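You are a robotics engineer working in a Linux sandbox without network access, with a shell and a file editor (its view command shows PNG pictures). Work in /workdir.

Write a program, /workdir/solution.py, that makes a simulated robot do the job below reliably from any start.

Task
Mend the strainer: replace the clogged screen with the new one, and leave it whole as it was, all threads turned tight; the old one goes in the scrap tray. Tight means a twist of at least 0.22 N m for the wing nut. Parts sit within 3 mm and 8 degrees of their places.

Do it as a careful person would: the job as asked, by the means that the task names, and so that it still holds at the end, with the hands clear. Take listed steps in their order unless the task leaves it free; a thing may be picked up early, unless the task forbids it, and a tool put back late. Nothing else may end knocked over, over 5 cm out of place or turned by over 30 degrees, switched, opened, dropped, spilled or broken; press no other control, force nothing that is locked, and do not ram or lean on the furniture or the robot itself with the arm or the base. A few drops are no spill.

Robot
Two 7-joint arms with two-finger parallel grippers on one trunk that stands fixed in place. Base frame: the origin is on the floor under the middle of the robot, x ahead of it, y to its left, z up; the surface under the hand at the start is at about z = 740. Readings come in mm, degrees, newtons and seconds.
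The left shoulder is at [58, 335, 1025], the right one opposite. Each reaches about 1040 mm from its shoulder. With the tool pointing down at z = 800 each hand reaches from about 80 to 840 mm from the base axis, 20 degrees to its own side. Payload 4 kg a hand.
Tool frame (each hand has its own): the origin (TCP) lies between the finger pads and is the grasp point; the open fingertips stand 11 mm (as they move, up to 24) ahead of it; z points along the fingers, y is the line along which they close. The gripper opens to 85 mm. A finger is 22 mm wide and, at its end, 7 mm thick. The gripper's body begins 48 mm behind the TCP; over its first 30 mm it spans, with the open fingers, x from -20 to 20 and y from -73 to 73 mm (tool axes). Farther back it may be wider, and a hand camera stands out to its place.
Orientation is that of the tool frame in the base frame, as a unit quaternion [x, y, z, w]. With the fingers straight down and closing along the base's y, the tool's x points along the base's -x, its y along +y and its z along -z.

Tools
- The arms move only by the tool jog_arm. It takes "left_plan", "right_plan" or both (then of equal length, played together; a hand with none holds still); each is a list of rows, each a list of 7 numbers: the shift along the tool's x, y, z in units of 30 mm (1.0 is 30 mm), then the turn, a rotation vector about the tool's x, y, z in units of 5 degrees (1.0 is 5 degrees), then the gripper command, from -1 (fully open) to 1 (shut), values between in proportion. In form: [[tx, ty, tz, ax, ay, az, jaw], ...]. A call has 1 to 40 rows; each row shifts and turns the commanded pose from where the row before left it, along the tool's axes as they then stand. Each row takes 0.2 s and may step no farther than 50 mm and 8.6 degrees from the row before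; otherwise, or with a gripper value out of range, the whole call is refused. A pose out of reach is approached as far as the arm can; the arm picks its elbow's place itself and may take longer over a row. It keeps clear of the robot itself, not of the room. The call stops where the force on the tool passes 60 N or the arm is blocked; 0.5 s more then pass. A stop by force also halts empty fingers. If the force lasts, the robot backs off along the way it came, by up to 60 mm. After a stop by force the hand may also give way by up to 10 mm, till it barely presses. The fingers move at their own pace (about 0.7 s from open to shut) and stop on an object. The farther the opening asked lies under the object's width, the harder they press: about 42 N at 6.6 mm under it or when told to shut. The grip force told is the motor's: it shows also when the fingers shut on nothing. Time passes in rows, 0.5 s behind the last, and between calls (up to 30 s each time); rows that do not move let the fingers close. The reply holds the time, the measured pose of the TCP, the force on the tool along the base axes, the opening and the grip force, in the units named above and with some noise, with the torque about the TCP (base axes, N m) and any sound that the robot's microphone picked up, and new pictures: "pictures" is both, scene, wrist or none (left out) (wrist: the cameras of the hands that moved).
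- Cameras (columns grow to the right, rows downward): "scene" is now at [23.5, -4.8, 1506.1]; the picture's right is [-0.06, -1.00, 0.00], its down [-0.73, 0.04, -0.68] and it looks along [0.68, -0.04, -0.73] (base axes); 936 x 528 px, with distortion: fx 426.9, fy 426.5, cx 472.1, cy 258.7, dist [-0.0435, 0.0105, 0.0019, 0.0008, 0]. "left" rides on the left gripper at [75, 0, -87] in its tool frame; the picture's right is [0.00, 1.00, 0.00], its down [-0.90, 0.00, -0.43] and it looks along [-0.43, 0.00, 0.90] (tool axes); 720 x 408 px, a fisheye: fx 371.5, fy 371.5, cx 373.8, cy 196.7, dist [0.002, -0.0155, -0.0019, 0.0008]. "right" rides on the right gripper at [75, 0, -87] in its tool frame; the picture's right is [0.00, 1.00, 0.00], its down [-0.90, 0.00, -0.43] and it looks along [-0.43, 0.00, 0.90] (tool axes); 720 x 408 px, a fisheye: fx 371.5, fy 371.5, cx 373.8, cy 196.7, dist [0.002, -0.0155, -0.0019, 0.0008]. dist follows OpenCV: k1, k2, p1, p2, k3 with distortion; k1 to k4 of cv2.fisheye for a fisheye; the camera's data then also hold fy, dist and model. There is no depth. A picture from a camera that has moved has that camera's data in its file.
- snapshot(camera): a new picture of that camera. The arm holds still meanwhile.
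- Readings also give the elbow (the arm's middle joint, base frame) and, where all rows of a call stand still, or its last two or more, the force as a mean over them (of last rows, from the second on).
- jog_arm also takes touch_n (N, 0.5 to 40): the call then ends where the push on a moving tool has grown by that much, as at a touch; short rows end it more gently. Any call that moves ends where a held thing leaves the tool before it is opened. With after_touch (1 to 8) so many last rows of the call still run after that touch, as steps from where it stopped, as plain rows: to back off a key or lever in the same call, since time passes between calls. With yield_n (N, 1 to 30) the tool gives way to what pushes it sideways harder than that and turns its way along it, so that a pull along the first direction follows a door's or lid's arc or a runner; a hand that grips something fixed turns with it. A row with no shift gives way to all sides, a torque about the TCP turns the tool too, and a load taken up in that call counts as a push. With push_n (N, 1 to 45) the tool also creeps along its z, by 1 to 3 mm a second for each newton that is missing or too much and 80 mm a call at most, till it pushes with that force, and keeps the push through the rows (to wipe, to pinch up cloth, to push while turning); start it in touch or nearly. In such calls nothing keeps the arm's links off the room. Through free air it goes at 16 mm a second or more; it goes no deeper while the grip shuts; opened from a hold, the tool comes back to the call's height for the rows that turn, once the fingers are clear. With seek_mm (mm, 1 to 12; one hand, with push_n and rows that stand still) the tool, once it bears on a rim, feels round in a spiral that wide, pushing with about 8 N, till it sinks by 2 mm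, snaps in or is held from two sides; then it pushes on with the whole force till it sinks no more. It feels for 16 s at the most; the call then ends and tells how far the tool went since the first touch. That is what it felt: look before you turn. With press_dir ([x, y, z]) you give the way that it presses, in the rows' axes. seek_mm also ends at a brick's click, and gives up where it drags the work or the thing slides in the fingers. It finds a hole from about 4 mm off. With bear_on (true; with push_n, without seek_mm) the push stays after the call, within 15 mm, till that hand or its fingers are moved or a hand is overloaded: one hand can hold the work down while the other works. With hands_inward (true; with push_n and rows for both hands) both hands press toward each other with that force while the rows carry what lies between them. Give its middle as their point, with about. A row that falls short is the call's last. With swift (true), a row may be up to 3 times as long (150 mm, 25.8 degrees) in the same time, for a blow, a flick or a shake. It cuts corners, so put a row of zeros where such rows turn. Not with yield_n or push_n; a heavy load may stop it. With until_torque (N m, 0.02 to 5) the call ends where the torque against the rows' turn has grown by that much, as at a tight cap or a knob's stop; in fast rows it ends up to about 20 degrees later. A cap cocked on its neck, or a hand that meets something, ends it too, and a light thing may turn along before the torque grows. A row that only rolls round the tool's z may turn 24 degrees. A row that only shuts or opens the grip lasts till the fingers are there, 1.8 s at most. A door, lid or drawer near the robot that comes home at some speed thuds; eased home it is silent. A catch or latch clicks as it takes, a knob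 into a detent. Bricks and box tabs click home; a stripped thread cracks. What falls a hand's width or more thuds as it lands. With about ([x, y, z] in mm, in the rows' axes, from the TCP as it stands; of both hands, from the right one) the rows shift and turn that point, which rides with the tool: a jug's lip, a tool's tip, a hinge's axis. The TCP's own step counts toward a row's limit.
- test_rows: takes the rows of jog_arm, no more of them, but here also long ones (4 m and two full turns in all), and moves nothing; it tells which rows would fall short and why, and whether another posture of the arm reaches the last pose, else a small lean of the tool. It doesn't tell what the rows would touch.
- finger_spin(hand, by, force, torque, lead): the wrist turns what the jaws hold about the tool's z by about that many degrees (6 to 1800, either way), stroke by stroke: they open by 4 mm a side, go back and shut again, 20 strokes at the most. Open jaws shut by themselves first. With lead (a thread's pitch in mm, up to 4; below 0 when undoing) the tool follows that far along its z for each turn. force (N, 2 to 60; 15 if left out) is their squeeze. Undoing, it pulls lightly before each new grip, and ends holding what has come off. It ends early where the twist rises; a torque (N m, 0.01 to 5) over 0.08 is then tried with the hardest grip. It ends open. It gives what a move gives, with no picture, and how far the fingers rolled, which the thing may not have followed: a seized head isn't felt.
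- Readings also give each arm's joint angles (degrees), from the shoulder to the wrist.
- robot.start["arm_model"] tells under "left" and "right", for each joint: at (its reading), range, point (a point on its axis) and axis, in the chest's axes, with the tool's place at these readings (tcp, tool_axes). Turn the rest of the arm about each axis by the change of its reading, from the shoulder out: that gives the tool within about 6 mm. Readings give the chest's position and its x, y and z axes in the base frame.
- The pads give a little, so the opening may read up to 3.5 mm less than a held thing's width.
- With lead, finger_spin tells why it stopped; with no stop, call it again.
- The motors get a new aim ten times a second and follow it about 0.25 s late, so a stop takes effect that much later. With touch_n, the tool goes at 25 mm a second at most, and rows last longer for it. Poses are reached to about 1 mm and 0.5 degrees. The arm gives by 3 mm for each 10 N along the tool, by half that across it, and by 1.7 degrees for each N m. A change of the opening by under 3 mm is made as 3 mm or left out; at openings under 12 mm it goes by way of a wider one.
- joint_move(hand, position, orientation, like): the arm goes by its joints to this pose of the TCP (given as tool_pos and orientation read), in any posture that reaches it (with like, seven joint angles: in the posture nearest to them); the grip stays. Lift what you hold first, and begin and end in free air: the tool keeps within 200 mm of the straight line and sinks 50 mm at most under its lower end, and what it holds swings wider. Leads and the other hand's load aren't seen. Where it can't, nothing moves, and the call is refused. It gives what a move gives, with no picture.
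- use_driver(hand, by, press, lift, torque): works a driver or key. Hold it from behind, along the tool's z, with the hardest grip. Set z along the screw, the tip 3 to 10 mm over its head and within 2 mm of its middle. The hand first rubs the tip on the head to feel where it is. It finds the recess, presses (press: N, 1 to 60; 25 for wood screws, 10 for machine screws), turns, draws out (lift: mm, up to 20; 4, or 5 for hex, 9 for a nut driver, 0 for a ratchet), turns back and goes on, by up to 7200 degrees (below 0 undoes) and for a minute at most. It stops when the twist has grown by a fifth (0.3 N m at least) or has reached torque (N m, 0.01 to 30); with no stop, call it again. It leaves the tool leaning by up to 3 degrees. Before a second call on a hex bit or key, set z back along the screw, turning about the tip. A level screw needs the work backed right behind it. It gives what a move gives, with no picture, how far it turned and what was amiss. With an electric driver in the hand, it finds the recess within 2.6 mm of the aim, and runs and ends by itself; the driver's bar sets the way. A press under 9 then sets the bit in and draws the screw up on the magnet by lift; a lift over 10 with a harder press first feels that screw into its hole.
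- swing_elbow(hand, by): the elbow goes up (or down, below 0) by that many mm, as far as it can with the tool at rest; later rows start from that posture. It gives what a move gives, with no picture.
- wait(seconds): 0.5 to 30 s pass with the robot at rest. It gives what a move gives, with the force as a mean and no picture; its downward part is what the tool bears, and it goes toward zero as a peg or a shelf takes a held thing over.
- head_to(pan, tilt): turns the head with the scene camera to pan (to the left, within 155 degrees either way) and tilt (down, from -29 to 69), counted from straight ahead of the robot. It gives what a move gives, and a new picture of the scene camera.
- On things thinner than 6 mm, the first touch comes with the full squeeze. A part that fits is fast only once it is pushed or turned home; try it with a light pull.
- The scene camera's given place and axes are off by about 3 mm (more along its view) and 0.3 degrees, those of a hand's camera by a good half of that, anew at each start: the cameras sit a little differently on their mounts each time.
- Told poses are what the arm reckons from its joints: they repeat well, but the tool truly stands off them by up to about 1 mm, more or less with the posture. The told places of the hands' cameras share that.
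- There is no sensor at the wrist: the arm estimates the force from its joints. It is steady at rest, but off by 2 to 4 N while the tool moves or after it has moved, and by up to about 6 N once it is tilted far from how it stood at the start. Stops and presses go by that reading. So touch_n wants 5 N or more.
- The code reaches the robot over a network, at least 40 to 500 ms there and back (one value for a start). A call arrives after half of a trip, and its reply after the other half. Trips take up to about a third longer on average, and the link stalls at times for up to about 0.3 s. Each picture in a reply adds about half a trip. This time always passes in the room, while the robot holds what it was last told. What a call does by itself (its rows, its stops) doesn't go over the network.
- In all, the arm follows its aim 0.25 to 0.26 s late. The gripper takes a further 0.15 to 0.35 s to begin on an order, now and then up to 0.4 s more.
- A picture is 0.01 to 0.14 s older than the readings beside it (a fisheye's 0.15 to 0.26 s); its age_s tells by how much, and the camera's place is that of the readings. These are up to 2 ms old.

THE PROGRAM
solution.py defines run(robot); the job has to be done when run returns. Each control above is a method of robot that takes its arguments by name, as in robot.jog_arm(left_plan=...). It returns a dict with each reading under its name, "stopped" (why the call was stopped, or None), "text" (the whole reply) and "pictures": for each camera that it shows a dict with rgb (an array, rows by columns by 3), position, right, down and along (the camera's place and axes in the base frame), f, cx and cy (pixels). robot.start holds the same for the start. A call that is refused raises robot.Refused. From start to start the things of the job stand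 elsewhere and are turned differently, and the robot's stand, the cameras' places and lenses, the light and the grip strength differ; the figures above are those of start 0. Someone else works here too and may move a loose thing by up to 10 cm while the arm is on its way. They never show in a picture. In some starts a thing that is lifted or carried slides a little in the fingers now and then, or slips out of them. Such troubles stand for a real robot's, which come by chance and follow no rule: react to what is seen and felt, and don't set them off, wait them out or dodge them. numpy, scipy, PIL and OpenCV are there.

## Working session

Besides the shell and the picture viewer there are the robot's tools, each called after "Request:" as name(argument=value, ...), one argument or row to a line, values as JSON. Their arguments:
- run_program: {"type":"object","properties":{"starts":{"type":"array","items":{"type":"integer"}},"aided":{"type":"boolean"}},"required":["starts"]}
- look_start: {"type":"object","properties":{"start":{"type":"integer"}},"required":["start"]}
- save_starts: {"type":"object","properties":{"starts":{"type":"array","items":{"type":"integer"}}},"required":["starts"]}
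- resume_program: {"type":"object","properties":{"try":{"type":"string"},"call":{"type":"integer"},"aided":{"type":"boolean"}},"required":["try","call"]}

Start 0 reads:
time: 0.0
left_tool_pos: [407.8, 212.3, 1160.2]
left_orientation: [0.0, 1.0, -0.001, 0.0]
left_wrist_force: [-0.1, 0.0, -0.3]
left_wrist_torque: [-0.03, 0.0, 0.0]
left_grip_width: 85.3
left_gripper_force: 0.1
left_joint angles: [-22.6, 12.8, -53.6, 76.4, 10.3, 95.8, 150.7]
left_elbow: [137.9, 371.0, 1436.1]
right_tool_pos: [418.4, -189.0, 1133.6]
right_orientation: [0.0, 1.0, 0.001, 0.0]
right_wrist_force: [0.5, -0.6, -0.1]
right_wrist_torque: [0.07, 0.07, 0.0]
right_grip_width: 85.3
right_gripper_force: 0.1
right_joint angles: [-17.8, 15.9, -53.5, 78.4, 12.6, 91.9, 145.9]
right_elbow: [161.9, -371.0, 1431.1]
chest position: [-0.1, 0.2, 1024.8]
chest axes: [[1.0, -0.0002, 0.0], [0.0002, 1.0, 0.0], [0.0, 0.0, 1.0]]
head pan, tilt: [-3.5, 47.0]
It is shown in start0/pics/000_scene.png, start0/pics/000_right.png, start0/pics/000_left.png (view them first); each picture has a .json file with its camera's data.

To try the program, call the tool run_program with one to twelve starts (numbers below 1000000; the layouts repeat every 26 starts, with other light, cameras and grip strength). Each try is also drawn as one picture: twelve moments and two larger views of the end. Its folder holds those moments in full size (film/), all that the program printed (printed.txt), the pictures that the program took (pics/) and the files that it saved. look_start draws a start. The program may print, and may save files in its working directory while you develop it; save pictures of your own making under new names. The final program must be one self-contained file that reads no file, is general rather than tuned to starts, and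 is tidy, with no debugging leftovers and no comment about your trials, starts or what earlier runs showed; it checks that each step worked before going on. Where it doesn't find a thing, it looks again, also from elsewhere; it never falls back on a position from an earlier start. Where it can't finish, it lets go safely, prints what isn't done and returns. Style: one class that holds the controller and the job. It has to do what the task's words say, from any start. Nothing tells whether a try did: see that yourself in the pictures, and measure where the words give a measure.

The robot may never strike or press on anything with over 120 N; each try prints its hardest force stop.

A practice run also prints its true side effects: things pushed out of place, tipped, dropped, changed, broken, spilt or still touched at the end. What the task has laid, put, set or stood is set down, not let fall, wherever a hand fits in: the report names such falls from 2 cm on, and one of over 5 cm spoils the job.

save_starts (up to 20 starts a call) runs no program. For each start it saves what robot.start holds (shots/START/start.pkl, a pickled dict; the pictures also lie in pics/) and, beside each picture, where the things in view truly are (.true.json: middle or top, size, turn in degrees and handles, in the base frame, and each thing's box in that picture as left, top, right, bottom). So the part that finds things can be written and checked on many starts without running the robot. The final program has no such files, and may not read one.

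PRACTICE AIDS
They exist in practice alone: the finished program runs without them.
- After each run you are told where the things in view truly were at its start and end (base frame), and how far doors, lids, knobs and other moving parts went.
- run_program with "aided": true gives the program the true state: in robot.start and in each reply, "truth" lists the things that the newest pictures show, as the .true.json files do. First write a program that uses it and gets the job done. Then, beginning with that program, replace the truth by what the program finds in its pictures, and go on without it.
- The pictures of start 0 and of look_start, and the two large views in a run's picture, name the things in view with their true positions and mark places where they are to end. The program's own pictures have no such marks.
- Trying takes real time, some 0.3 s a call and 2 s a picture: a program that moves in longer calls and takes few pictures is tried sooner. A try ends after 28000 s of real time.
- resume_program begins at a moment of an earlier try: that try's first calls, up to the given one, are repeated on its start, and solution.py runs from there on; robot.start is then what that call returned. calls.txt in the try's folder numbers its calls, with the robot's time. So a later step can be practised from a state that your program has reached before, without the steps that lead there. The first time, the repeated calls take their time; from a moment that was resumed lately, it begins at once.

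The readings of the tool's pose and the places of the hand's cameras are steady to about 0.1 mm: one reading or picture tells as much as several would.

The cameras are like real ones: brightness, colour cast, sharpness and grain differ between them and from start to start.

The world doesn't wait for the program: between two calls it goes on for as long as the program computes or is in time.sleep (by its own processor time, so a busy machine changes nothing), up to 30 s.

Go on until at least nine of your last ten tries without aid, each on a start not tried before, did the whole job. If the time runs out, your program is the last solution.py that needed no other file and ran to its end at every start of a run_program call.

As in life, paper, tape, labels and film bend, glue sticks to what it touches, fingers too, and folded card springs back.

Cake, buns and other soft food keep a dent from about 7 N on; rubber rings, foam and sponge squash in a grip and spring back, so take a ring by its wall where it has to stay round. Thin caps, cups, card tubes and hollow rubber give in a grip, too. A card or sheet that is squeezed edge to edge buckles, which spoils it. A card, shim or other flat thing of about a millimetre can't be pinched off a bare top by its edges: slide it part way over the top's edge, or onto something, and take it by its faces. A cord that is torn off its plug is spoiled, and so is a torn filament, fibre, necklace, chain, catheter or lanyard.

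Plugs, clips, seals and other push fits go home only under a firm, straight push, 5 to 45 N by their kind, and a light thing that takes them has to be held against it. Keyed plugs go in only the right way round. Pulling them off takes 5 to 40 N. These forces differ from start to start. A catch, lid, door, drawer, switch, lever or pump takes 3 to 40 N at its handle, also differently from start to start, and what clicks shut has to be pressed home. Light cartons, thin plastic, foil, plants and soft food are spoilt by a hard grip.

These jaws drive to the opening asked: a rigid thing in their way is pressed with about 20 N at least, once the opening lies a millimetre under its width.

```bash
cd /workdir; ls -laR . | head -50; cat start0/pics/*.json; nproc; free -g; python3 -c "import cv2, scipy, numpy; print(cv2.__version__, scipy.__version__, numpy.__version__)"
```

```text
.:
total 16
drwxr-xr-x  4 agent agent 4096 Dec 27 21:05 .
drwxr-xr-x 22 root  root  4096 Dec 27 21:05 ..
drwxr-xr-x  2 agent agent 4096 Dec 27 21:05 pics
drwxr-xr-x  3 agent agent 4096 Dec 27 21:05 start0

./pics:
total 8
drwxr-xr-x 2 agent agent 4096 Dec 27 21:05 .
drwxr-xr-x 4 agent agent 4096 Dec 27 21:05 ..

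./start0:
total 12
drwxr-xr-x 3 agent agent 4096 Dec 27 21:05 .
drwxr-xr-x 4 agent agent 4096 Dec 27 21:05 ..
drwxr-xr-x 2 agent agent 4096 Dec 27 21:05 pics

./start0/pics:
total 1424
drwxr-xr-x 2 agent agent   4096 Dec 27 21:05 .
drwxr-xr-x 3 agent agent   4096 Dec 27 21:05 ..
-rw-r--r-- 1 agent agent    266 Jan  1  1970 000_left.json
-rw-r--r-- 1 agent agent 380001 Jan  1  1970 000_left.png
-rw-r--r-- 1 agent agent    269 Jan  1  1970 000_right.json
-rw-r--r-- 1 agent agent 394813 Jan  1  1970 000_right.png
-rw-r--r-- 1 agent agent    272 Jan  1  1970 000_scene.json
-rw-r--r-- 1 agent agent 656535 Jan  1  1970 000_scene.png
{"position": [333.7, 212.2, 1247.5], "right": [-0.0017, 1.0, -0.0001], "down": [0.9029, 0.0015, 0.43], "along": [0.43, 0.0007, -0.9029], "f": 371.5, "cx": 373.8, "cy": 196.7, "fy": 371.5, "dist": [0.002, -0.0155, -0.0019, 0.0008], "model": "fisheye", "age_s": 0.225}{"position": [345.0, -187.6, 1219.9], "right": [-0.0019, 1.0, 0.0024], "down": [0.9032, 0.0007, 0.4293], "along": [0.4293, 0.003, -0.9032], "f": 371.5, "cx": 373.8, "cy": 196.7, "fy": 371.5, "dist": [0.002, -0.0155, -0.0019, 0.0008], "model": "fisheye", "age_s": 0.204}{"position": [23.5, -4.8, 1506.1], "right": [-0.0611, -0.9981, 0.0], "down": [-0.7294, 0.0447, -0.6826], "along": [0.6813, -0.0417, -0.7308], "f": 426.9, "cx": 472.1, "cy": 258.7, "fy": 426.5, "dist": [-0.0435, 0.0105, 0.0019, 0.0008, 0], "model": "radial", "age_s": 0.08}2
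               total        used        free      shared  buff/cache   available
Mem:               3           0           3           0           0           3
Swap:              0           0           0
4.12.0 1.16.1 2.3.5
```

View /workdir/start0/pics/000_scene.png

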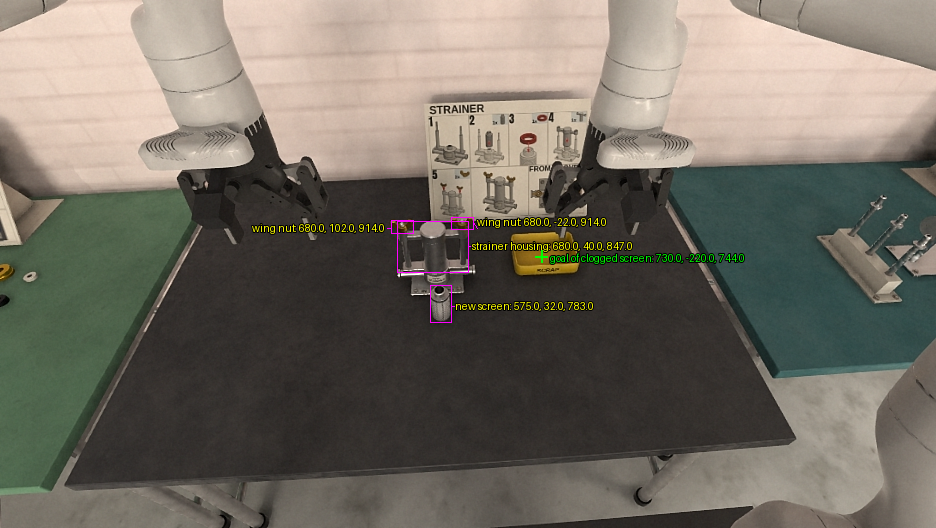

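View /workdir/start0/pics/000_right.png

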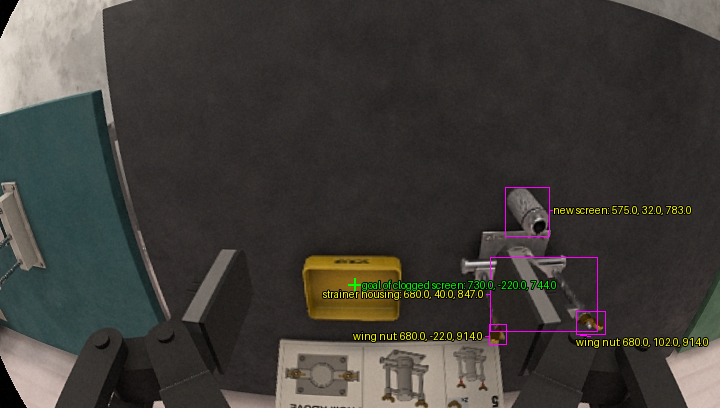

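View /workdir/start0/pics/000_left.png

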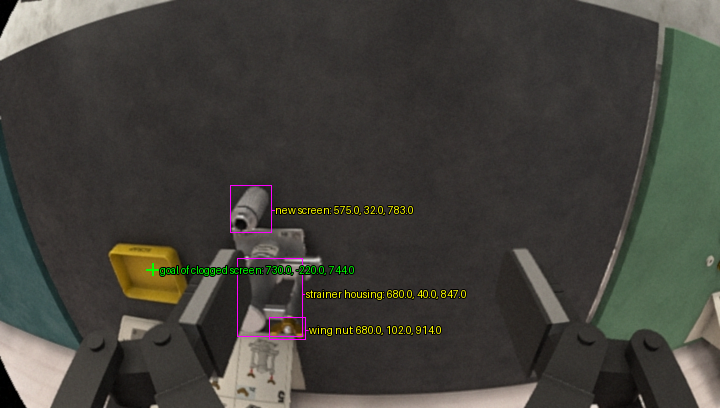

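Request:
save_starts(
  starts=[0,1,2,3,4,5,6,7,8,9,10,11,12],
)

```text
shots/0: start.pkl, pics/000_scene.true.json, pics/000_right.true.json, pics/000_left.true.json
shots/1: start.pkl, pics/000_scene.true.json, pics/000_right.true.json, pics/000_left.true.json
shots/2: start.pkl, pics/000_scene.true.json, pics/000_right.true.json, pics/000_left.true.json
shots/3: start.pkl, pics/000_scene.true.json, pics/000_right.true.json, pics/000_left.true.json
shots/4: start.pkl, pics/000_scene.true.json, pics/000_right.true.json, pics/000_left.true.json
shots/5: start.pkl, pics/000_scene.true.json, pics/000_right.true.json, pics/000_left.true.json
shots/6: start.pkl, pics/000_scene.true.json, pics/000_right.true.json, pics/000_left.true.json
shots/7: start.pkl, pics/000_scene.true.json, pics/000_right.true.json, pics/000_left.true.json
shots/8: start.pkl, pics/000_scene.true.json, pics/000_right.true.json, pics/000_left.true.json
shots/9: start.pkl, pics/000_scene.true.json, pics/000_right.true.json, pics/000_left.true.json
shots/10: start.pkl, pics/000_scene.true.json, pics/000_right.true.json, pics/000_left.true.json
shots/11: start.pkl, pics/000_scene.true.json, pics/000_right.true.json, pics/000_left.true.json
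shots/12: start.pkl, pics/000_scene.true.json, pics/000_right.true.json, pics/000_left.true.json
```

Request:
look_start(
  start=1,
)

```text
time: 0.0
left_tool_pos: [438.1, 140.2, 1139.1]
left_orientation: [0.0, 1.0, 0.0, 0.0]
left_wrist_force: [0.0, -0.1, -0.2]
left_wrist_torque: [0.01, 0.03, 0.02]
left_grip_width: 85.2
left_gripper_force: 0.1
left_joint angles: [8.6, 16.9, -26.2, 71.2, 7.4, 93.5, 146.7]
left_elbow: [178.9, 317.9, 1427.9]
right_tool_pos: [357.2, -118.7, 1190.9]
right_orientation: [0.0, 1.0, 0.0, 0.001]
right_wrist_force: [0.0, 0.0, 0.0]
right_wrist_torque: [0.0, -0.01, 0.0]
right_grip_width: 85.2
right_gripper_force: 0.0
right_joint angles: [31.5, 7.7, -4.5, 71.6, 0.6, 100.7, 144.1]
right_elbow: [110.9, -304.9, 1442.2]
chest position: [0.2, -0.1, 1024.9]
chest axes: [[1.0, 0.0, 0.0], [0.0, 1.0, 0.0], [0.0, 0.0, 1.0]]
head pan, tilt: [4.2, 49.5]
pictures: runs/002_start1/pics/000_scene.png, runs/002_start1/pics/000_right.png, runs/002_start1/pics/000_left.png
```

```bash
cd /workdir; cat shots/0/pics/000_scene.true.json; echo; cat shots/1/pics/000_scene.true.json; echo; python3 -c "
import pickle
d=pickle.load(open('shots/0/start.pkl','rb'))
for k,v in d.items():
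    if k=='pictures':
        for c,p in v.items(): print(c,{kk:(vv if kk!='rgb' else vv.shape) for kk,vv in p.items()})
    else: print(k,repr(v))
"
```

```text
{"time_s": 0.0, "things": [{"name": "new screen", "centre": [575.0, 32.0, 783.0], "size": [39.0, 39.0, 87.0], "yaw": 59.0, "tilt": 0, "foot_top_z": [740.0, 827.0], "box": [430, 285, 451, 322]}, {"name": "strainer housing", "centre": [680.0, 40.0, 847.0], "size": [146.0, 54.0, 110.0], "yaw": -90.0, "tilt": 0, "foot_top_z": [792.0, 902.0], "box": [397, 221, 468, 272]}, {"name": "wing nut", "centre": [680.0, 102.0, 914.0], "size": [44.0, 19.0, 24.0], "yaw": -90.0, "tilt": 0, "foot_top_z": [902.0, 926.0], "box": [391, 220, 413, 233]}, {"name": "wing nut", "centre": [680.0, -22.0, 914.0], "size": [44.0, 19.0, 24.0], "yaw": -90.0, "tilt": 0, "foot_top_z": [902.0, 926.0], "box": [451, 217, 473, 229]}, {"name": "scrap tray", "top": [730.0, -220.0, 744.0], "size": [144.0, 104.0], "yaw": -90.0}]}
{"time_s": 0.0, "things": [{"name": "new screen", "centre": [502.0, 216.0, 783.0], "size": [39.0, 39.0, 87.0], "yaw": 39.0, "tilt": 0, "foot_top_z": [740.0, 827.0], "box": [366, 288, 392, 328]}, {"name": "strainer housing", "centre": [630.0, -10.0, 847.0], "size": [146.0, 54.0, 110.0], "yaw": -90.0, "tilt": 0, "foot_top_z": [792.0, 902.0], "box": [465, 211, 544, 269]}, {"name": "wing nut", "centre": [630.0, 52.0, 914.0], "size": [44.0, 19.0, 24.0], "yaw": -90.0, "tilt": 0, "foot_top_z": [902.0, 926.0], "box": [459, 208, 483, 222]}, {"name": "wing nut", "centre": [630.0, -72.0, 914.0], "size": [44.0, 19.0, 24.0], "yaw": -90.0, "tilt": 0, "foot_top_z": [902.0, 926.0], "box": [527, 212, 552, 226]}, {"name": "scrap tray", "top": [684.0, -151.0, 744.0], "size": [144.0, 104.0], "yaw": -163.0}]}
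stopped None
text 'time: 0.0\nleft_tool_pos: [407.8, 212.3, 1160.2]\nleft_orientation: [0.0, 1.0, -0.001, 0.0]\nleft_wrist_force: [-0.1, 0.0, -0.3]\nleft_wrist_torque: [-0.03, 0.0, 0.0]\nleft_grip_width: 85.3\nleft_gripper_force: 0.1\nleft_joint angles: [-22.6, 12.8, -53.6, 76.4, 10.3, 95.8, 150.7]\nleft_elbow: [137.9, 371.0, 1436.1]\nright_tool_pos: [418.4, -189.0, 1133.6]\nright_orientation: [0.0, 1.0, 0.001, 0.0]\nright_wrist_force: [0.5, -0.6, -0.1]\nright_wrist_torque: [0.07, 0.07, 0.0]\nright_grip_width: 85.3\nright_gripper_force: 0.1\nright_joint angles: [-17.8, 15.9, -53.5, 78.4, 12.6, 91.9, 145.9]\nright_elbow: [161.9, -371.0, 1431.1]\nchest position: [-0.1, 0.2, 1024.8]\nchest axes: [[1.0, -0.0002, 0.0], [0.0002, 1.0, 0.0], [0.0, 0.0, 1.0]]\nhead pan, tilt: [-3.5, 47.0]'
time 0.0
left_tool_pos [407.8, 212.3, 1160.2]
left_orientation [0.0, 1.0, -0.001, 0.0]
left_wrist_force [-0.1, 0.0, -0.3]
left_wrist_torque [-0.03, 0.0, 0.0]
left_grip_width 85.3
left_gripper_force 0.1
left_joint angles [-22.6, 12.8, -53.6, 76.4, 10.3, 95.8, 150.7]
left_elbow [137.9, 371.0, 1436.1]
right_tool_pos [418.4, -189.0, 1133.6]
right_orientation [0.0, 1.0, 0.001, 0.0]
right_wrist_force [0.5, -0.6, -0.1]
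right_wrist_torque [0.07, 0.07, 0.0]
right_grip_width 85.3
right_gripper_force 0.1
right_joint angles [-17.8, 15.9, -53.5, 78.4, 12.6, 91.9, 145.9]
right_elbow [161.9, -371.0, 1431.1]
chest position [-0.1, 0.2, 1024.8]
chest axes [[1.0, -0.0002, 0.0], [0.0002, 1.0, 0.0], [0.0, 0.0, 1.0]]
head pan, tilt [-3.5, 47.0]
scene {'position': array([  23.5,   -4.8, 1506.1]), 'right': array([-0.0611, -0.9981,  0.    ]), 'down': array([-0.7294,  0.0447, -0.6826]), 'along': array([ 0.6813, -0.0417, -0.7308]), 'f': 426.9, 'cx': 472.1, 'cy': 258.7, 'fy': 426.5, 'dist': array([-0.0435,  0.0105,  0.0019,  0.0008,  0.    ]), 'model': 'radial', 'age_s': 0.08, 'rgb': (528, 936, 3)}
right {'position': array([ 345. , -187.6, 1219.9]), 'right': array([-0.0019,  1.    ,  0.0024]), 'down': array([9.032e-01, 7.000e-04, 4.293e-01]), 'along': array([ 0.4293,  0.003 , -0.9032]), 'f': 371.5, 'cx': 373.8, 'cy': 196.7, 'fy': 371.5, 'dist': array([ 0.002 , -0.0155, -0.0019,  0.0008]), 'model': 'fisheye', 'age_s': 0.204, 'rgb': (408, 720, 3)}
left {'position': array([ 333.7,  212.2, 1247.5]), 'right': array([-1.7e-03,  1.0e+00, -1.0e-04]), 'down': array([0.9029, 0.0015, 0.43  ]), 'along': array([ 4.300e-01,  7.000e-04, -9.029e-01]), 'f': 371.5, 'cx': 373.8, 'cy': 196.7, 'fy': 371.5, 'dist': array([ 0.002 , -0.0155, -0.0019,  0.0008]), 'model': 'fisheye', 'age_s': 0.225, 'rgb': (408, 720, 3)}
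arm_model {'left': {'at': [-22.57, 12.77, -53.58, 76.35, 10.27, 95.82, 150.72], 'range': [[-175.0, 175.0], [-126.0, 126.0], [-175.0, 175.0], [2.0, 145.0], [-175.0, 175.0], [-117.0, 117.0], [-175.0, 175.0]], 'point': [[60.0, 330.0, -128.4], [57.9, 335.0, 0.0], [98.4, 358.7, 205.2], [138.2, 371.1, 411.5], [315.9, 264.4, 434.0], [407.8, 212.7, 444.9], [407.8, 212.4, 277.4]], 'axis': [[0.0, 0.0, -1.0], [-0.3838, 0.9234, 0.0], [0.2041, 0.0848, 0.9753], [0.4968, 0.8494, -0.1779], [0.8679, -0.4861, 0.1026], [0.4887, 0.8724, -0.0005], [0.0007, -0.001, -1.0]], 'slides': [False, False, False, False, False, False, False], 'tcp': [407.9, 212.3, 135.4], 'tool_axes': [[-1.0, -0.0004, -0.0007], [-0.0004, 1.0, -0.001], [0.0007, -0.001, -1.0]]}, 'right': {'at': [-17.79, 15.87, -53.48, 78.4, 12.64, 91.91, 145.86], 'range': [[-175.0, 175.0], [-126.0, 126.0], [-175.0, 175.0], [2.0, 145.0], [-175.0, 175.0], [-117.0, 117.0], [-175.0, 175.0]], 'point': [[60.0, -330.0, -128.4], [58.4, -335.1, 0.0], [111.2, -358.8, 202.4], [162.5, -371.2, 406.1], [331.2, -249.1, 414.6], [418.7, -189.4, 418.2], [418.6, -189.1, 250.7]], 'axis': [[0.0, 0.0, 1.0], [0.3055, 0.9522, 0.0], [-0.2604, 0.0835, -0.9619], [-0.5543, 0.8028, 0.2198], [-0.8267, -0.5616, -0.0339], [-0.5619, 0.8272, 0.0012], [0.0002, -0.0013, 1.0]], 'slides': [False, False, False, False, False, False, False], 'tcp': [418.6, -188.9, 108.7], 'tool_axes': [[-1.0, -0.0009, 0.0002], [-0.0009, 1.0, 0.0013], [-0.0002, 0.0013, -1.0]]}}
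```

View /workdir/runs/002_start1/pics/000_scene.png

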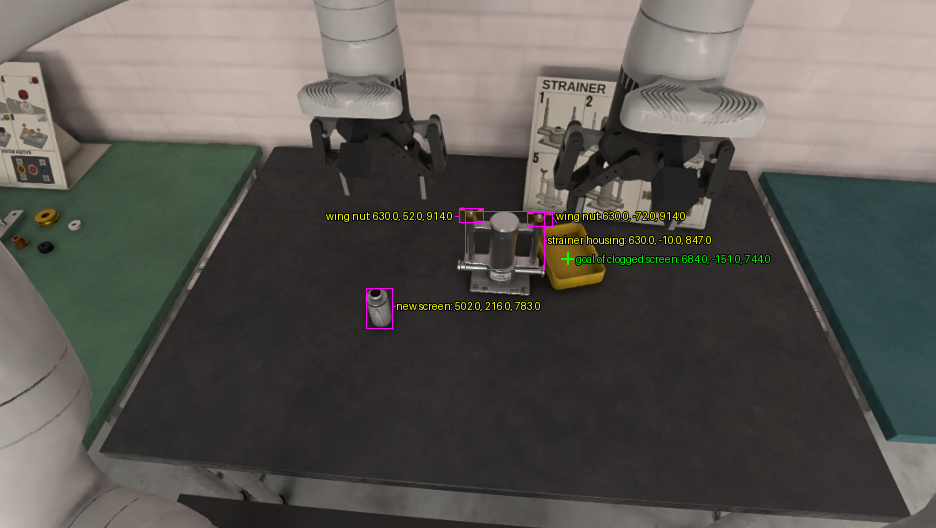

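Request:
save_starts(
  starts=[13,14,15,16,17,18,19,20,21,22,23,24,25],
)

```text
shots/13: start.pkl, pics/000_scene.true.json, pics/000_right.true.json, pics/000_left.true.json
shots/14: start.pkl, pics/000_scene.true.json, pics/000_right.true.json, pics/000_left.true.json
shots/15: start.pkl, pics/000_scene.true.json, pics/000_right.true.json, pics/000_left.true.json
shots/16: start.pkl, pics/000_scene.true.json, pics/000_right.true.json, pics/000_left.true.json
shots/17: start.pkl, pics/000_scene.true.json, pics/000_right.true.json, pics/000_left.true.json
shots/18: start.pkl, pics/000_scene.true.json, pics/000_right.true.json, pics/000_left.true.json
shots/19: start.pkl, pics/000_scene.true.json, pics/000_right.true.json, pics/000_left.true.json
shots/20: start.pkl, pics/000_scene.true.json, pics/000_right.true.json, pics/000_left.true.json
shots/21: start.pkl, pics/000_scene.true.json, pics/000_right.true.json, pics/000_left.true.json
shots/22: start.pkl, pics/000_scene.true.json, pics/000_right.true.json, pics/000_left.true.json
shots/23: start.pkl, pics/000_scene.true.json, pics/000_right.true.json, pics/000_left.true.json
shots/24: start.pkl, pics/000_scene.true.json, pics/000_right.true.json, pics/000_left.true.json
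shots/25: start.pkl, pics/000_scene.true.json, pics/000_right.true.json, pics/000_left.true.json
```

```bash
cd /workdir; python3 -c "
import json,pickle
for s in range(26):
    t=json.load(open(f'shots/{s}/pics/000_scene.true.json'))
    print(s, ' | '.join(f\"{x['name'][:9]} {[int(v) for v in x.get('centre',x.get('top'))]} {x['yaw']:.0f} {[int(v) for v in x['size']]}\" for x in t['things']))
"
python3 -c "
from PIL import Image
ims=[Image.open(f'/workdir/shots/{s}/pics/000_scene.png') for s in range(26)]
for k in range(0,26,9):
    W=Image.new('RGB',(624*3,352*3))
    for i,im in enumerate(ims[k:k+9]): W.paste(im.resize((624,352),Image.LANCZOS),((i%3)*624,(i//3)*352))
    W.save(f'/workdir/pics/m{k}.png')
"
```

```text
0 new scree [575, 32, 783] 59 [39, 39, 87] | strainer  [680, 40, 847] -90 [146, 54, 110] | wing nut [680, 102, 914] -90 [44, 19, 24] | wing nut [680, -22, 914] -90 [44, 19, 24] | scrap tra [730, -220, 744] -90 [144, 104]
1 new scree [502, 216, 783] 39 [39, 39, 87] | strainer  [630, -10, 847] -90 [146, 54, 110] | wing nut [630, 52, 914] -90 [44, 19, 24] | wing nut [630, -72, 914] -90 [44, 19, 24] | scrap tra [684, -151, 744] -163 [144, 104]
2 new scree [509, 27, 783] -159 [39, 39, 87] | strainer  [630, -10, 847] -90 [146, 54, 110] | wing nut [630, 52, 914] -90 [44, 19, 24] | wing nut [630, -72, 914] -90 [44, 19, 24] | scrap tra [680, -270, 744] -90 [144, 104]
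3 new scree [755, 168, 783] -163 [39, 39, 87] | strainer  [680, 40, 847] -90 [146, 54, 110] | wing nut [680, 102, 914] -90 [44, 19, 24] | wing nut [680, -22, 914] -90 [44, 19, 24] | scrap tra [641, -110, 744] -39 [144, 104]
4 new scree [529, 127, 783] -125 [39, 39, 87] | strainer  [630, -10, 847] -90 [146, 54, 110] | wing nut [630, 52, 914] -90 [44, 19, 24] | wing nut [630, -72, 914] -90 [44, 19, 24] | scrap tra [680, -270, 744] -90 [144, 104]
5 new scree [684, 169, 783] 168 [39, 39, 87] | strainer  [630, 40, 847] -90 [146, 54, 110] | wing nut [630, 102, 914] -90 [44, 19, 24] | wing nut [630, -22, 914] -90 [44, 19, 24] | scrap tra [680, -220, 744] -90 [144, 104]
6 new scree [782, 306, 783] -125 [39, 39, 87] | strainer  [680, 90, 847] -90 [146, 54, 110] | wing nut [680, 152, 914] -90 [44, 19, 24] | wing nut [680, 28, 914] -90 [44, 19, 24] | scrap tra [730, -170, 744] -90 [144, 104]
7 new scree [677, 262, 783] 170 [39, 39, 87] | strainer  [630, 90, 847] -90 [146, 54, 110] | wing nut [630, 152, 914] -90 [44, 19, 24] | wing nut [630, 28, 914] -90 [44, 19, 24] | scrap tra [680, -170, 744] -90 [144, 104]
8 new scree [647, 239, 783] -1 [39, 39, 87] | strainer  [630, -10, 847] -90 [146, 54, 110] | wing nut [630, 52, 914] -90 [44, 19, 24] | wing nut [630, -72, 914] -90 [44, 19, 24] | scrap tra [680, -270, 744] -90 [144, 104]
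9 new scree [681, 245, 783] 111 [39, 39, 87] | strainer  [630, 90, 847] -90 [146, 54, 110] | wing nut [630, 152, 914] -90 [44, 19, 24] | wing nut [630, 28, 914] -90 [44, 19, 24] | scrap tra [630, -56, 744] -5 [144, 104] | scrap tra [630, -56, 757] -5 [150, 110, 35]
10 new scree [783, 138, 783] -24 [39, 39, 87] | strainer  [630, -10, 847] -90 [146, 54, 110] | wing nut [630, 52, 914] -90 [44, 19, 24] | wing nut [630, -72, 914] -90 [44, 19, 24] | scrap tra [680, -270, 744] -90 [144, 104]
11 new scree [525, -148, 783] -31 [39, 39, 87] | strainer  [630, -60, 847] -90 [146, 54, 110] | wing nut [630, 2, 914] -90 [44, 19, 24] | wing nut [630, -122, 914] -90 [44, 19, 24] | scrap tra [680, -320, 744] -90 [144, 104]
12 new scree [481, 13, 783] 147 [39, 39, 87] | strainer  [630, -10, 847] -90 [146, 54, 110] | wing nut [630, 52, 914] -90 [44, 19, 24] | wing nut [630, -72, 914] -90 [44, 19, 24] | scrap tra [680, -270, 744] -90 [144, 104]
13 new scree [606, 296, 783] -80 [39, 39, 87] | strainer  [680, 40, 847] -90 [146, 54, 110] | wing nut [680, 102, 914] -90 [44, 19, 24] | wing nut [680, -22, 914] -90 [44, 19, 24] | scrap tra [730, -220, 744] -90 [144, 104]
14 new scree [624, 170, 783] 126 [39, 39, 87] | strainer  [630, 40, 847] -90 [146, 54, 110] | wing nut [630, 102, 914] -90 [44, 19, 24] | wing nut [630, -22, 914] -90 [44, 19, 24] | scrap tra [680, -220, 744] -90 [144, 104]
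15 new scree [533, 192, 783] -153 [39, 39, 87] | strainer  [630, 90, 847] -90 [146, 54, 110] | wing nut [630, 152, 914] -90 [44, 19, 24] | wing nut [630, 28, 914] -90 [44, 19, 24] | scrap tra [680, -170, 744] -90 [144, 104]
16 new scree [462, 90, 783] -63 [39, 39, 87] | strainer  [630, -10, 847] -90 [146, 54, 110] | wing nut [630, 52, 914] -90 [44, 19, 24] | wing nut [630, -72, 914] -90 [44, 19, 24] | scrap tra [680, -270, 744] -90 [144, 104]
17 new scree [505, 130, 783] -58 [39, 39, 87] | strainer  [630, 40, 847] -90 [146, 54, 110] | wing nut [630, 102, 914] -90 [44, 19, 24] | wing nut [630, -22, 914] -90 [44, 19, 24] | scrap tra [680, -220, 744] -90 [144, 104]
18 new scree [600, -6, 783] -61 [39, 39, 87] | strainer  [680, -60, 847] -90 [146, 54, 110] | wing nut [680, 2, 914] -90 [44, 19, 24] | wing nut [680, -122, 914] -90 [44, 19, 24] | scrap tra [730, -320, 744] -90 [144, 104]
19 new scree [610, 316, 783] 76 [39, 39, 87] | strainer  [630, 90, 847] -90 [146, 54, 110] | wing nut [630, 152, 914] -90 [44, 19, 24] | wing nut [630, 28, 914] -90 [44, 19, 24] | scrap tra [680, -170, 744] -90 [144, 104] | scrap tra [680, -170, 757] -90 [150, 110, 35]
20 new scree [520, 83, 783] 142 [39, 39, 87] | strainer  [630, 90, 847] -90 [146, 54, 110] | wing nut [630, 152, 914] -90 [44, 19, 24] | wing nut [630, 28, 914] -90 [44, 19, 24] | scrap tra [598, -56, 744] -35 [144, 104] | scrap tra [598, -56, 757] -35 [150, 110, 35]
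21 new scree [589, 233, 783] -140 [39, 39, 87] | strainer  [680, 90, 847] -90 [146, 54, 110] | wing nut [680, 152, 914] -90 [44, 19, 24] | wing nut [680, 28, 914] -90 [44, 19, 24] | scrap tra [694, -70, 744] -20 [144, 104]
22 new scree [741, 102, 783] -164 [39, 39, 87] | strainer  [630, -10, 847] -90 [146, 54, 110] | wing nut [630, 52, 914] -90 [44, 19, 24] | wing nut [630, -72, 914] -90 [44, 19, 24] | scrap tra [680, -270, 744] -90 [144, 104]
23 new scree [763, 140, 783] -61 [39, 39, 87] | strainer  [680, 240, 847] -90 [146, 54, 110] | wing nut [680, 302, 914] -90 [44, 19, 24] | wing nut [680, 178, 914] -90 [44, 19, 24] | scrap tra [730, -20, 744] -90 [144, 104]
24 new scree [642, 323, 783] -91 [39, 39, 87] | strainer  [680, 140, 847] -90 [146, 54, 110] | wing nut [680, 202, 914] -90 [44, 19, 24] | wing nut [680, 78, 914] -90 [44, 19, 24] | scrap tra [730, -120, 744] -90 [144, 104]
25 new scree [518, 64, 783] -42 [39, 39, 87] | strainer  [630, -10, 847] -90 [146, 54, 110] | wing nut [630, 52, 914] -90 [44, 19, 24] | wing nut [630, -72, 914] -90 [44, 19, 24] | scrap tra [680, -270, 744] -90 [144, 104]
```

View /workdir/pics/m0.png

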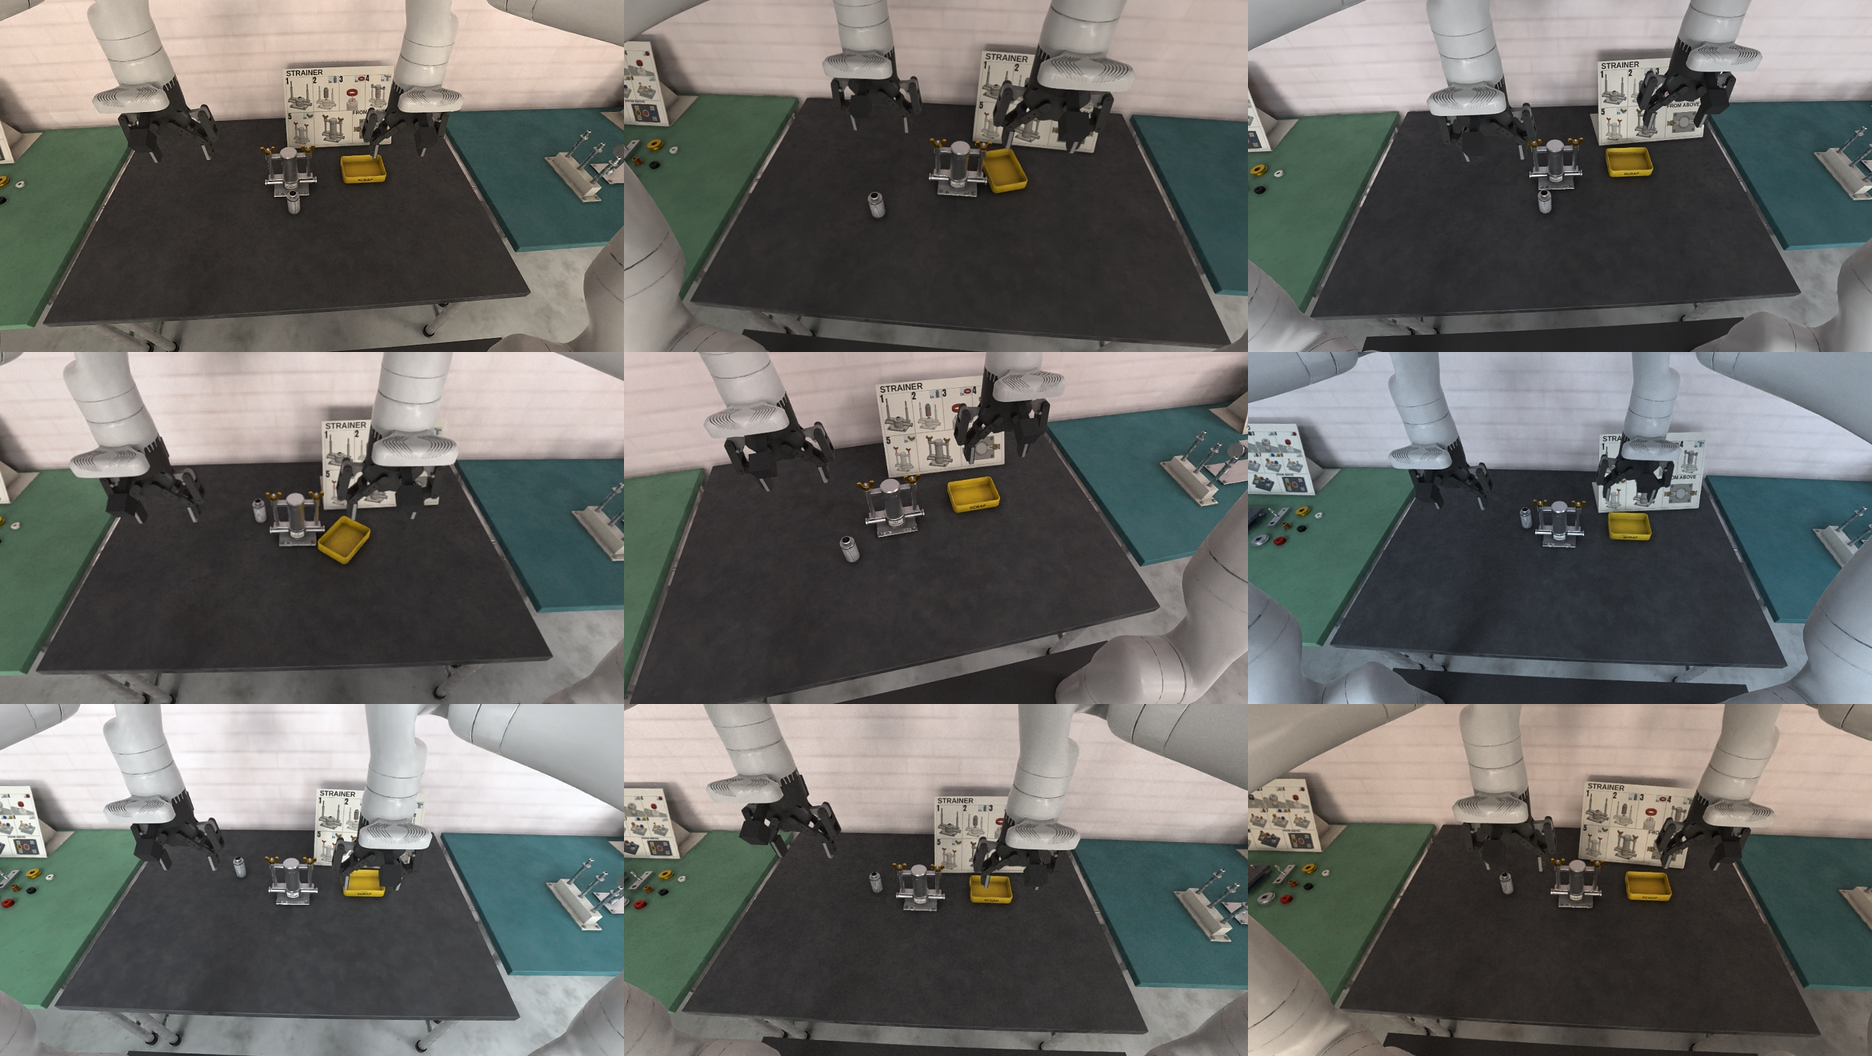

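View /workdir/pics/m9.png

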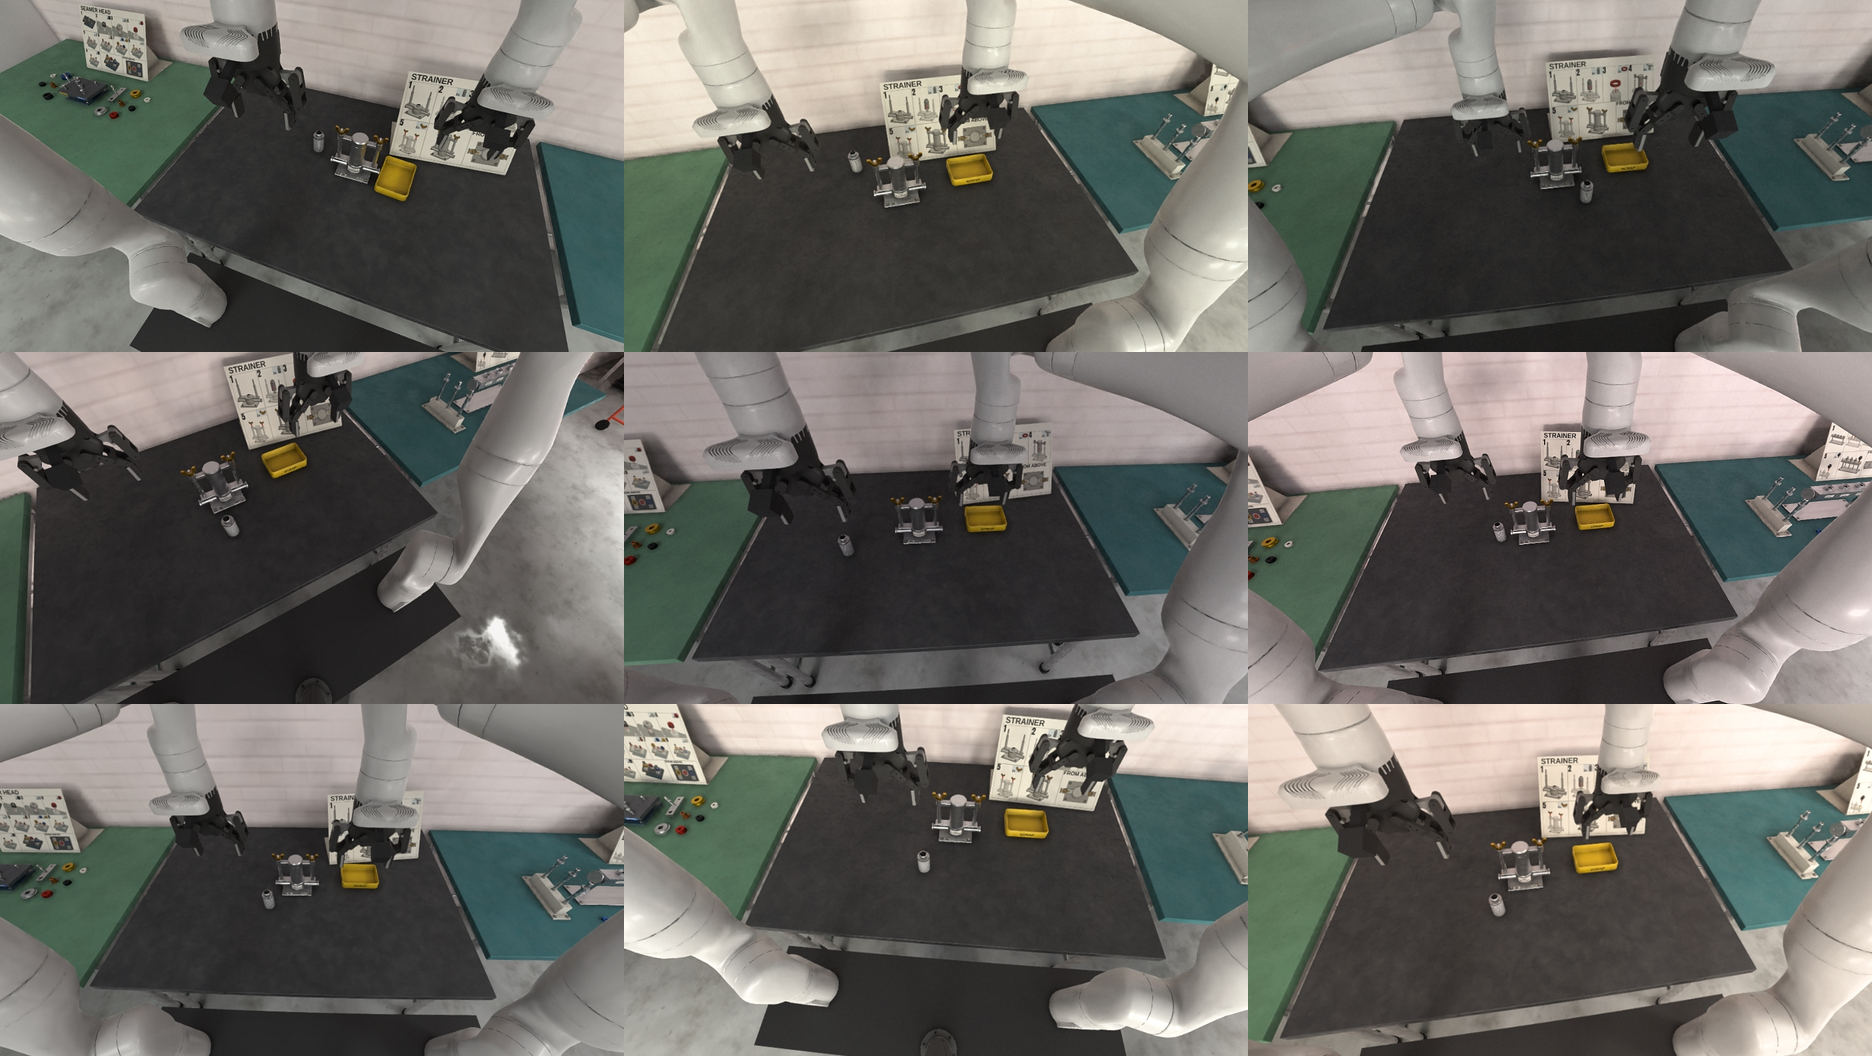

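View /workdir/pics/m18.png

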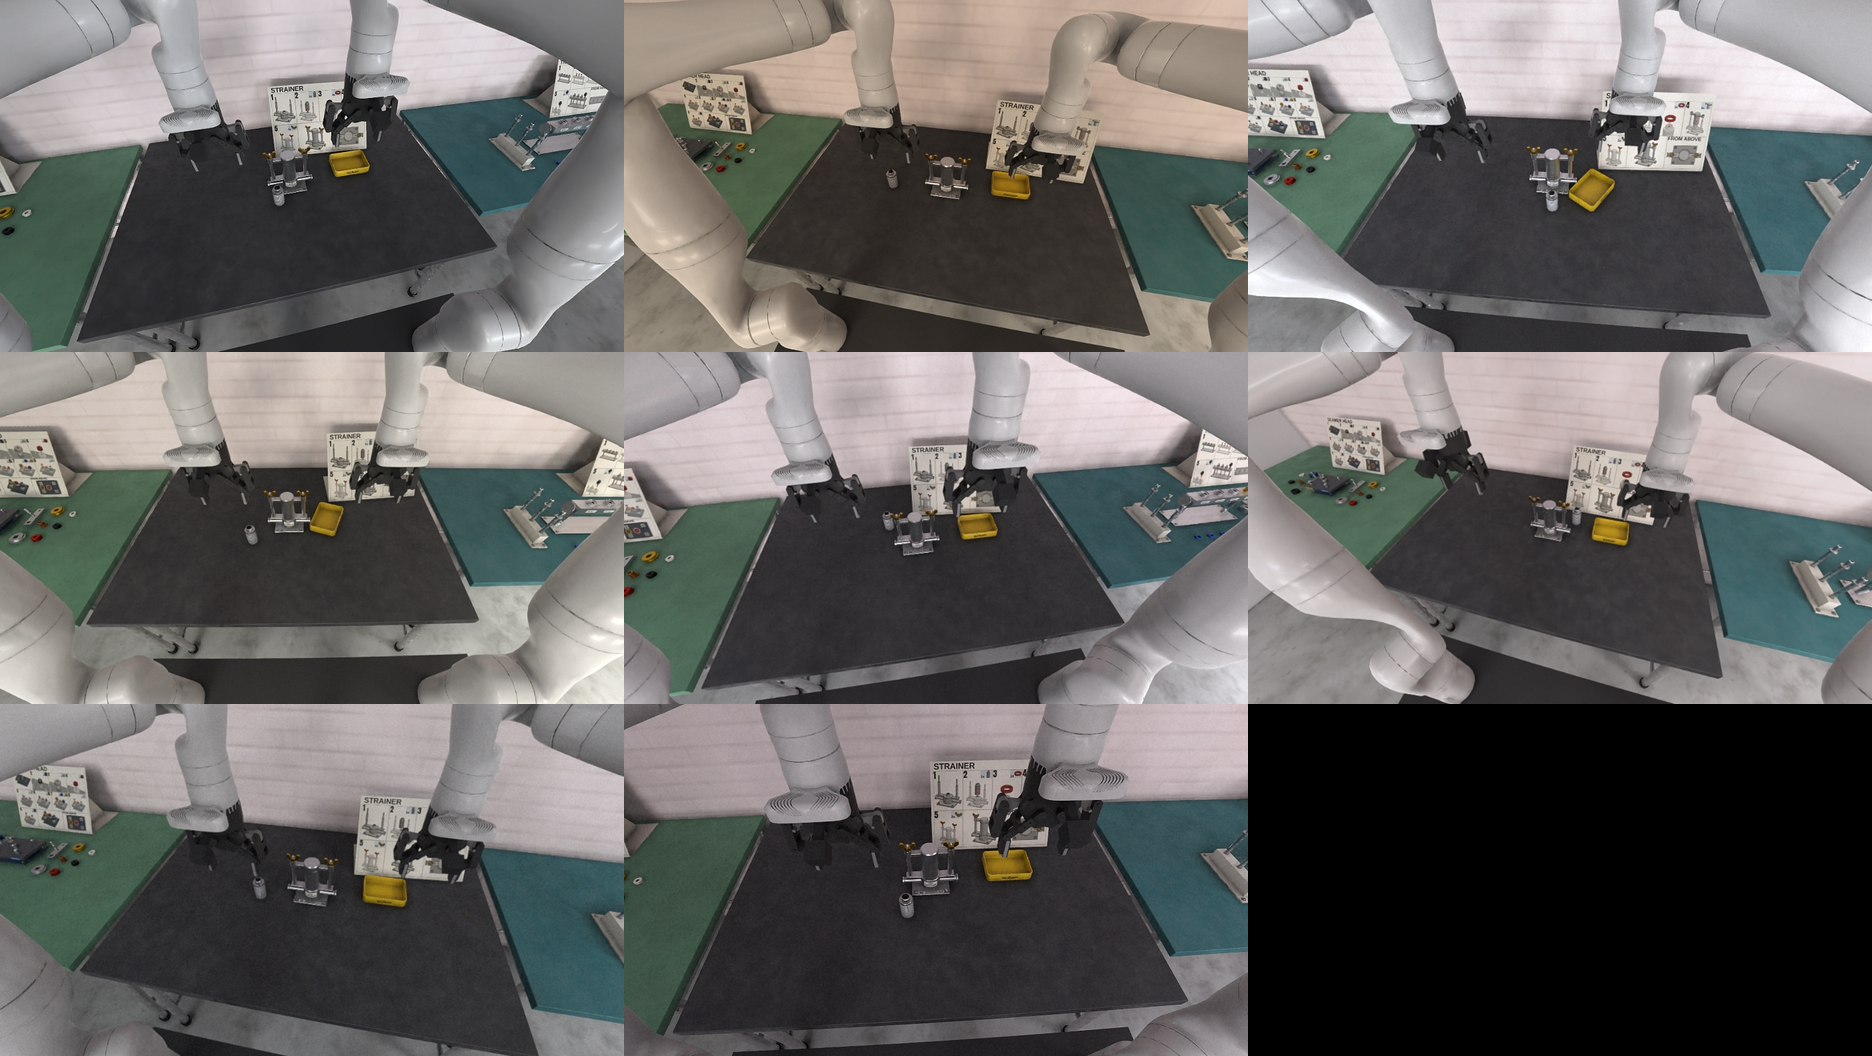

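```bash
mkdir -p /workdir/dev; cd /workdir; cat > dev/base.py <<'EOF'
import numpy as np, cv2, pickle
from scipy.spatial.transform import Rotation as Rot
np.set_printoptions(precision=2, suppress=True, linewidth=200)
DOWN = np.array([[-1.,0,0],[0,1,0],[0,0,-1]])
def ori(yaw=0., lean=0., side=0.):
    # lean>0 : fingers point ahead
    return (Rot.from_euler('z',yaw,degrees=True)*Rot.from_euler('y',-lean,degrees=True)*Rot.from_euler('x',side,degrees=True)).as_matrix()@DOWN
def jaw_of(w): return float(np.clip(1-2*w/85.,-1,1))
class B:
    def __init__(s, robot):
        s.r=robot; s.last=robot.start; s.jaw={h:jaw_of(robot.start[h+'_grip_width']) if robot.start[h+'_gripper_force']<5 else 1.0 for h in('left','right')}; s.n=0
    def pose(s,h):
        return np.array(s.last[h+'_tool_pos'],float), Rot.from_quat(s.last[h+'_orientation']).as_matrix()
    def take(s,r,h=None,tag=''):
        if 'left_tool_pos' in r or 'right_tool_pos' in r: s.last={**s.last,**r}
        if h:
            p,R=s.pose(h)
            print(f"[{tag}] t={r.get('time')} {h} p={p} z={R[:,2].round(3)} yaw={np.degrees(np.arctan2(-R[1,0],-R[0,0])):.1f} F={s.last[h+'_wrist_force']} T={s.last[h+'_wrist_torque']} w={s.last[h+'_grip_width']} gf={s.last[h+'_gripper_force']} J={s.last[h+'_joint angles']} stop={r['stopped']}")
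            ex=[l for l in r['text'].split('\n') if not l.startswith(('left_','right_','time','chest','head pan'))]
            if ex: print('    ',ex)
        return r
    def rows(s,h,way,step=40.,turn=8.):
        p,R=s.pose(h); out=[]
        for (q,Q) in way:
            q=np.array(q,float); Q=R if Q is None else Q
            rv=Rot.from_matrix(R.T@Q).as_rotvec()
            n=int(max(1,np.ceil(np.linalg.norm(q-p)/step),np.ceil(np.degrees(np.linalg.norm(rv))/turn)))
            d=(q-p)/n; dR=Rot.from_rotvec(rv/n).as_matrix()
            for i in range(n):
                out.append([*(R.T@d/30),*(np.degrees(rv/n)/5),s.jaw[h]]); R=R@dR
            p=q
        return [[float(v) for v in r] for r in out]
    def go(s,h,q,Q=None,w=None,step=40.,tag='go',still=0,**k):
        if w is not None: s.jaw[h]=jaw_of(w)
        rows=s.rows(h,[(q,Q)],step)+[[0,0,0,0,0,0,s.jaw[h]]]*still
        while rows:
            r=s.take(s.r.jog_arm(**{h+'_plan':rows[:40]},**k),h,tag); rows=rows[40:]
        return r
    def by(s,h,d,**k):
        return s.go(h,s.pose(h)[0]+np.array(d,float),**k)
    def grip(s,h,w,n=1,**k):
        s.jaw[h]=jaw_of(w)
        return s.take(s.r.jog_arm(**{h+'_plan':[[0,0,0,0,0,0,s.jaw[h]]]*n},**k),h,'grip')
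    def snap(s,c,name=None):
        r=s.r.snapshot(camera=c); s.take(r)
        p=r['pictures'][c]
        return p
    def cam_at(s,h,target,dist,Q,**k):
        al=Q@np.array([-0.43,0,0.903])
        c=np.array(target,float)-al*dist
        return s.go(h,c-Q@np.array([75,0,-87.]),Q,**k)
EOF
cat > dev/e1.py <<'EOF'
def run(robot):
    b=B(robot)
    b.go('left',[400,300,1160],ori())
    b.cam_at('right',[890,-230,860],260,ori(0,35))
    b.snap('right')
    b.cam_at('right',[890,-160,900],190,ori(0,35))
    b.snap('right')
    b.cam_at('right',[890,-280,900],190,ori(0,35))
    b.snap('right')
    b.go('right',[420,-250,1130],ori())
    b.snap('scene')
    b.cam_at('left',[680,40,870],260,ori(0,20))
    b.snap('left')
    b.cam_at('left',[680,40,850],240,ori(0,40))
    b.snap('left')
    b.go('left',[680,102,970],ori())
    b.snap('left')
    b.go('left',[575,32,900],ori())
    b.snap('left')
    print(b.last['text'])
EOF
cat dev/base.py dev/e1.py > solution.py
```

```text
(no output)
```

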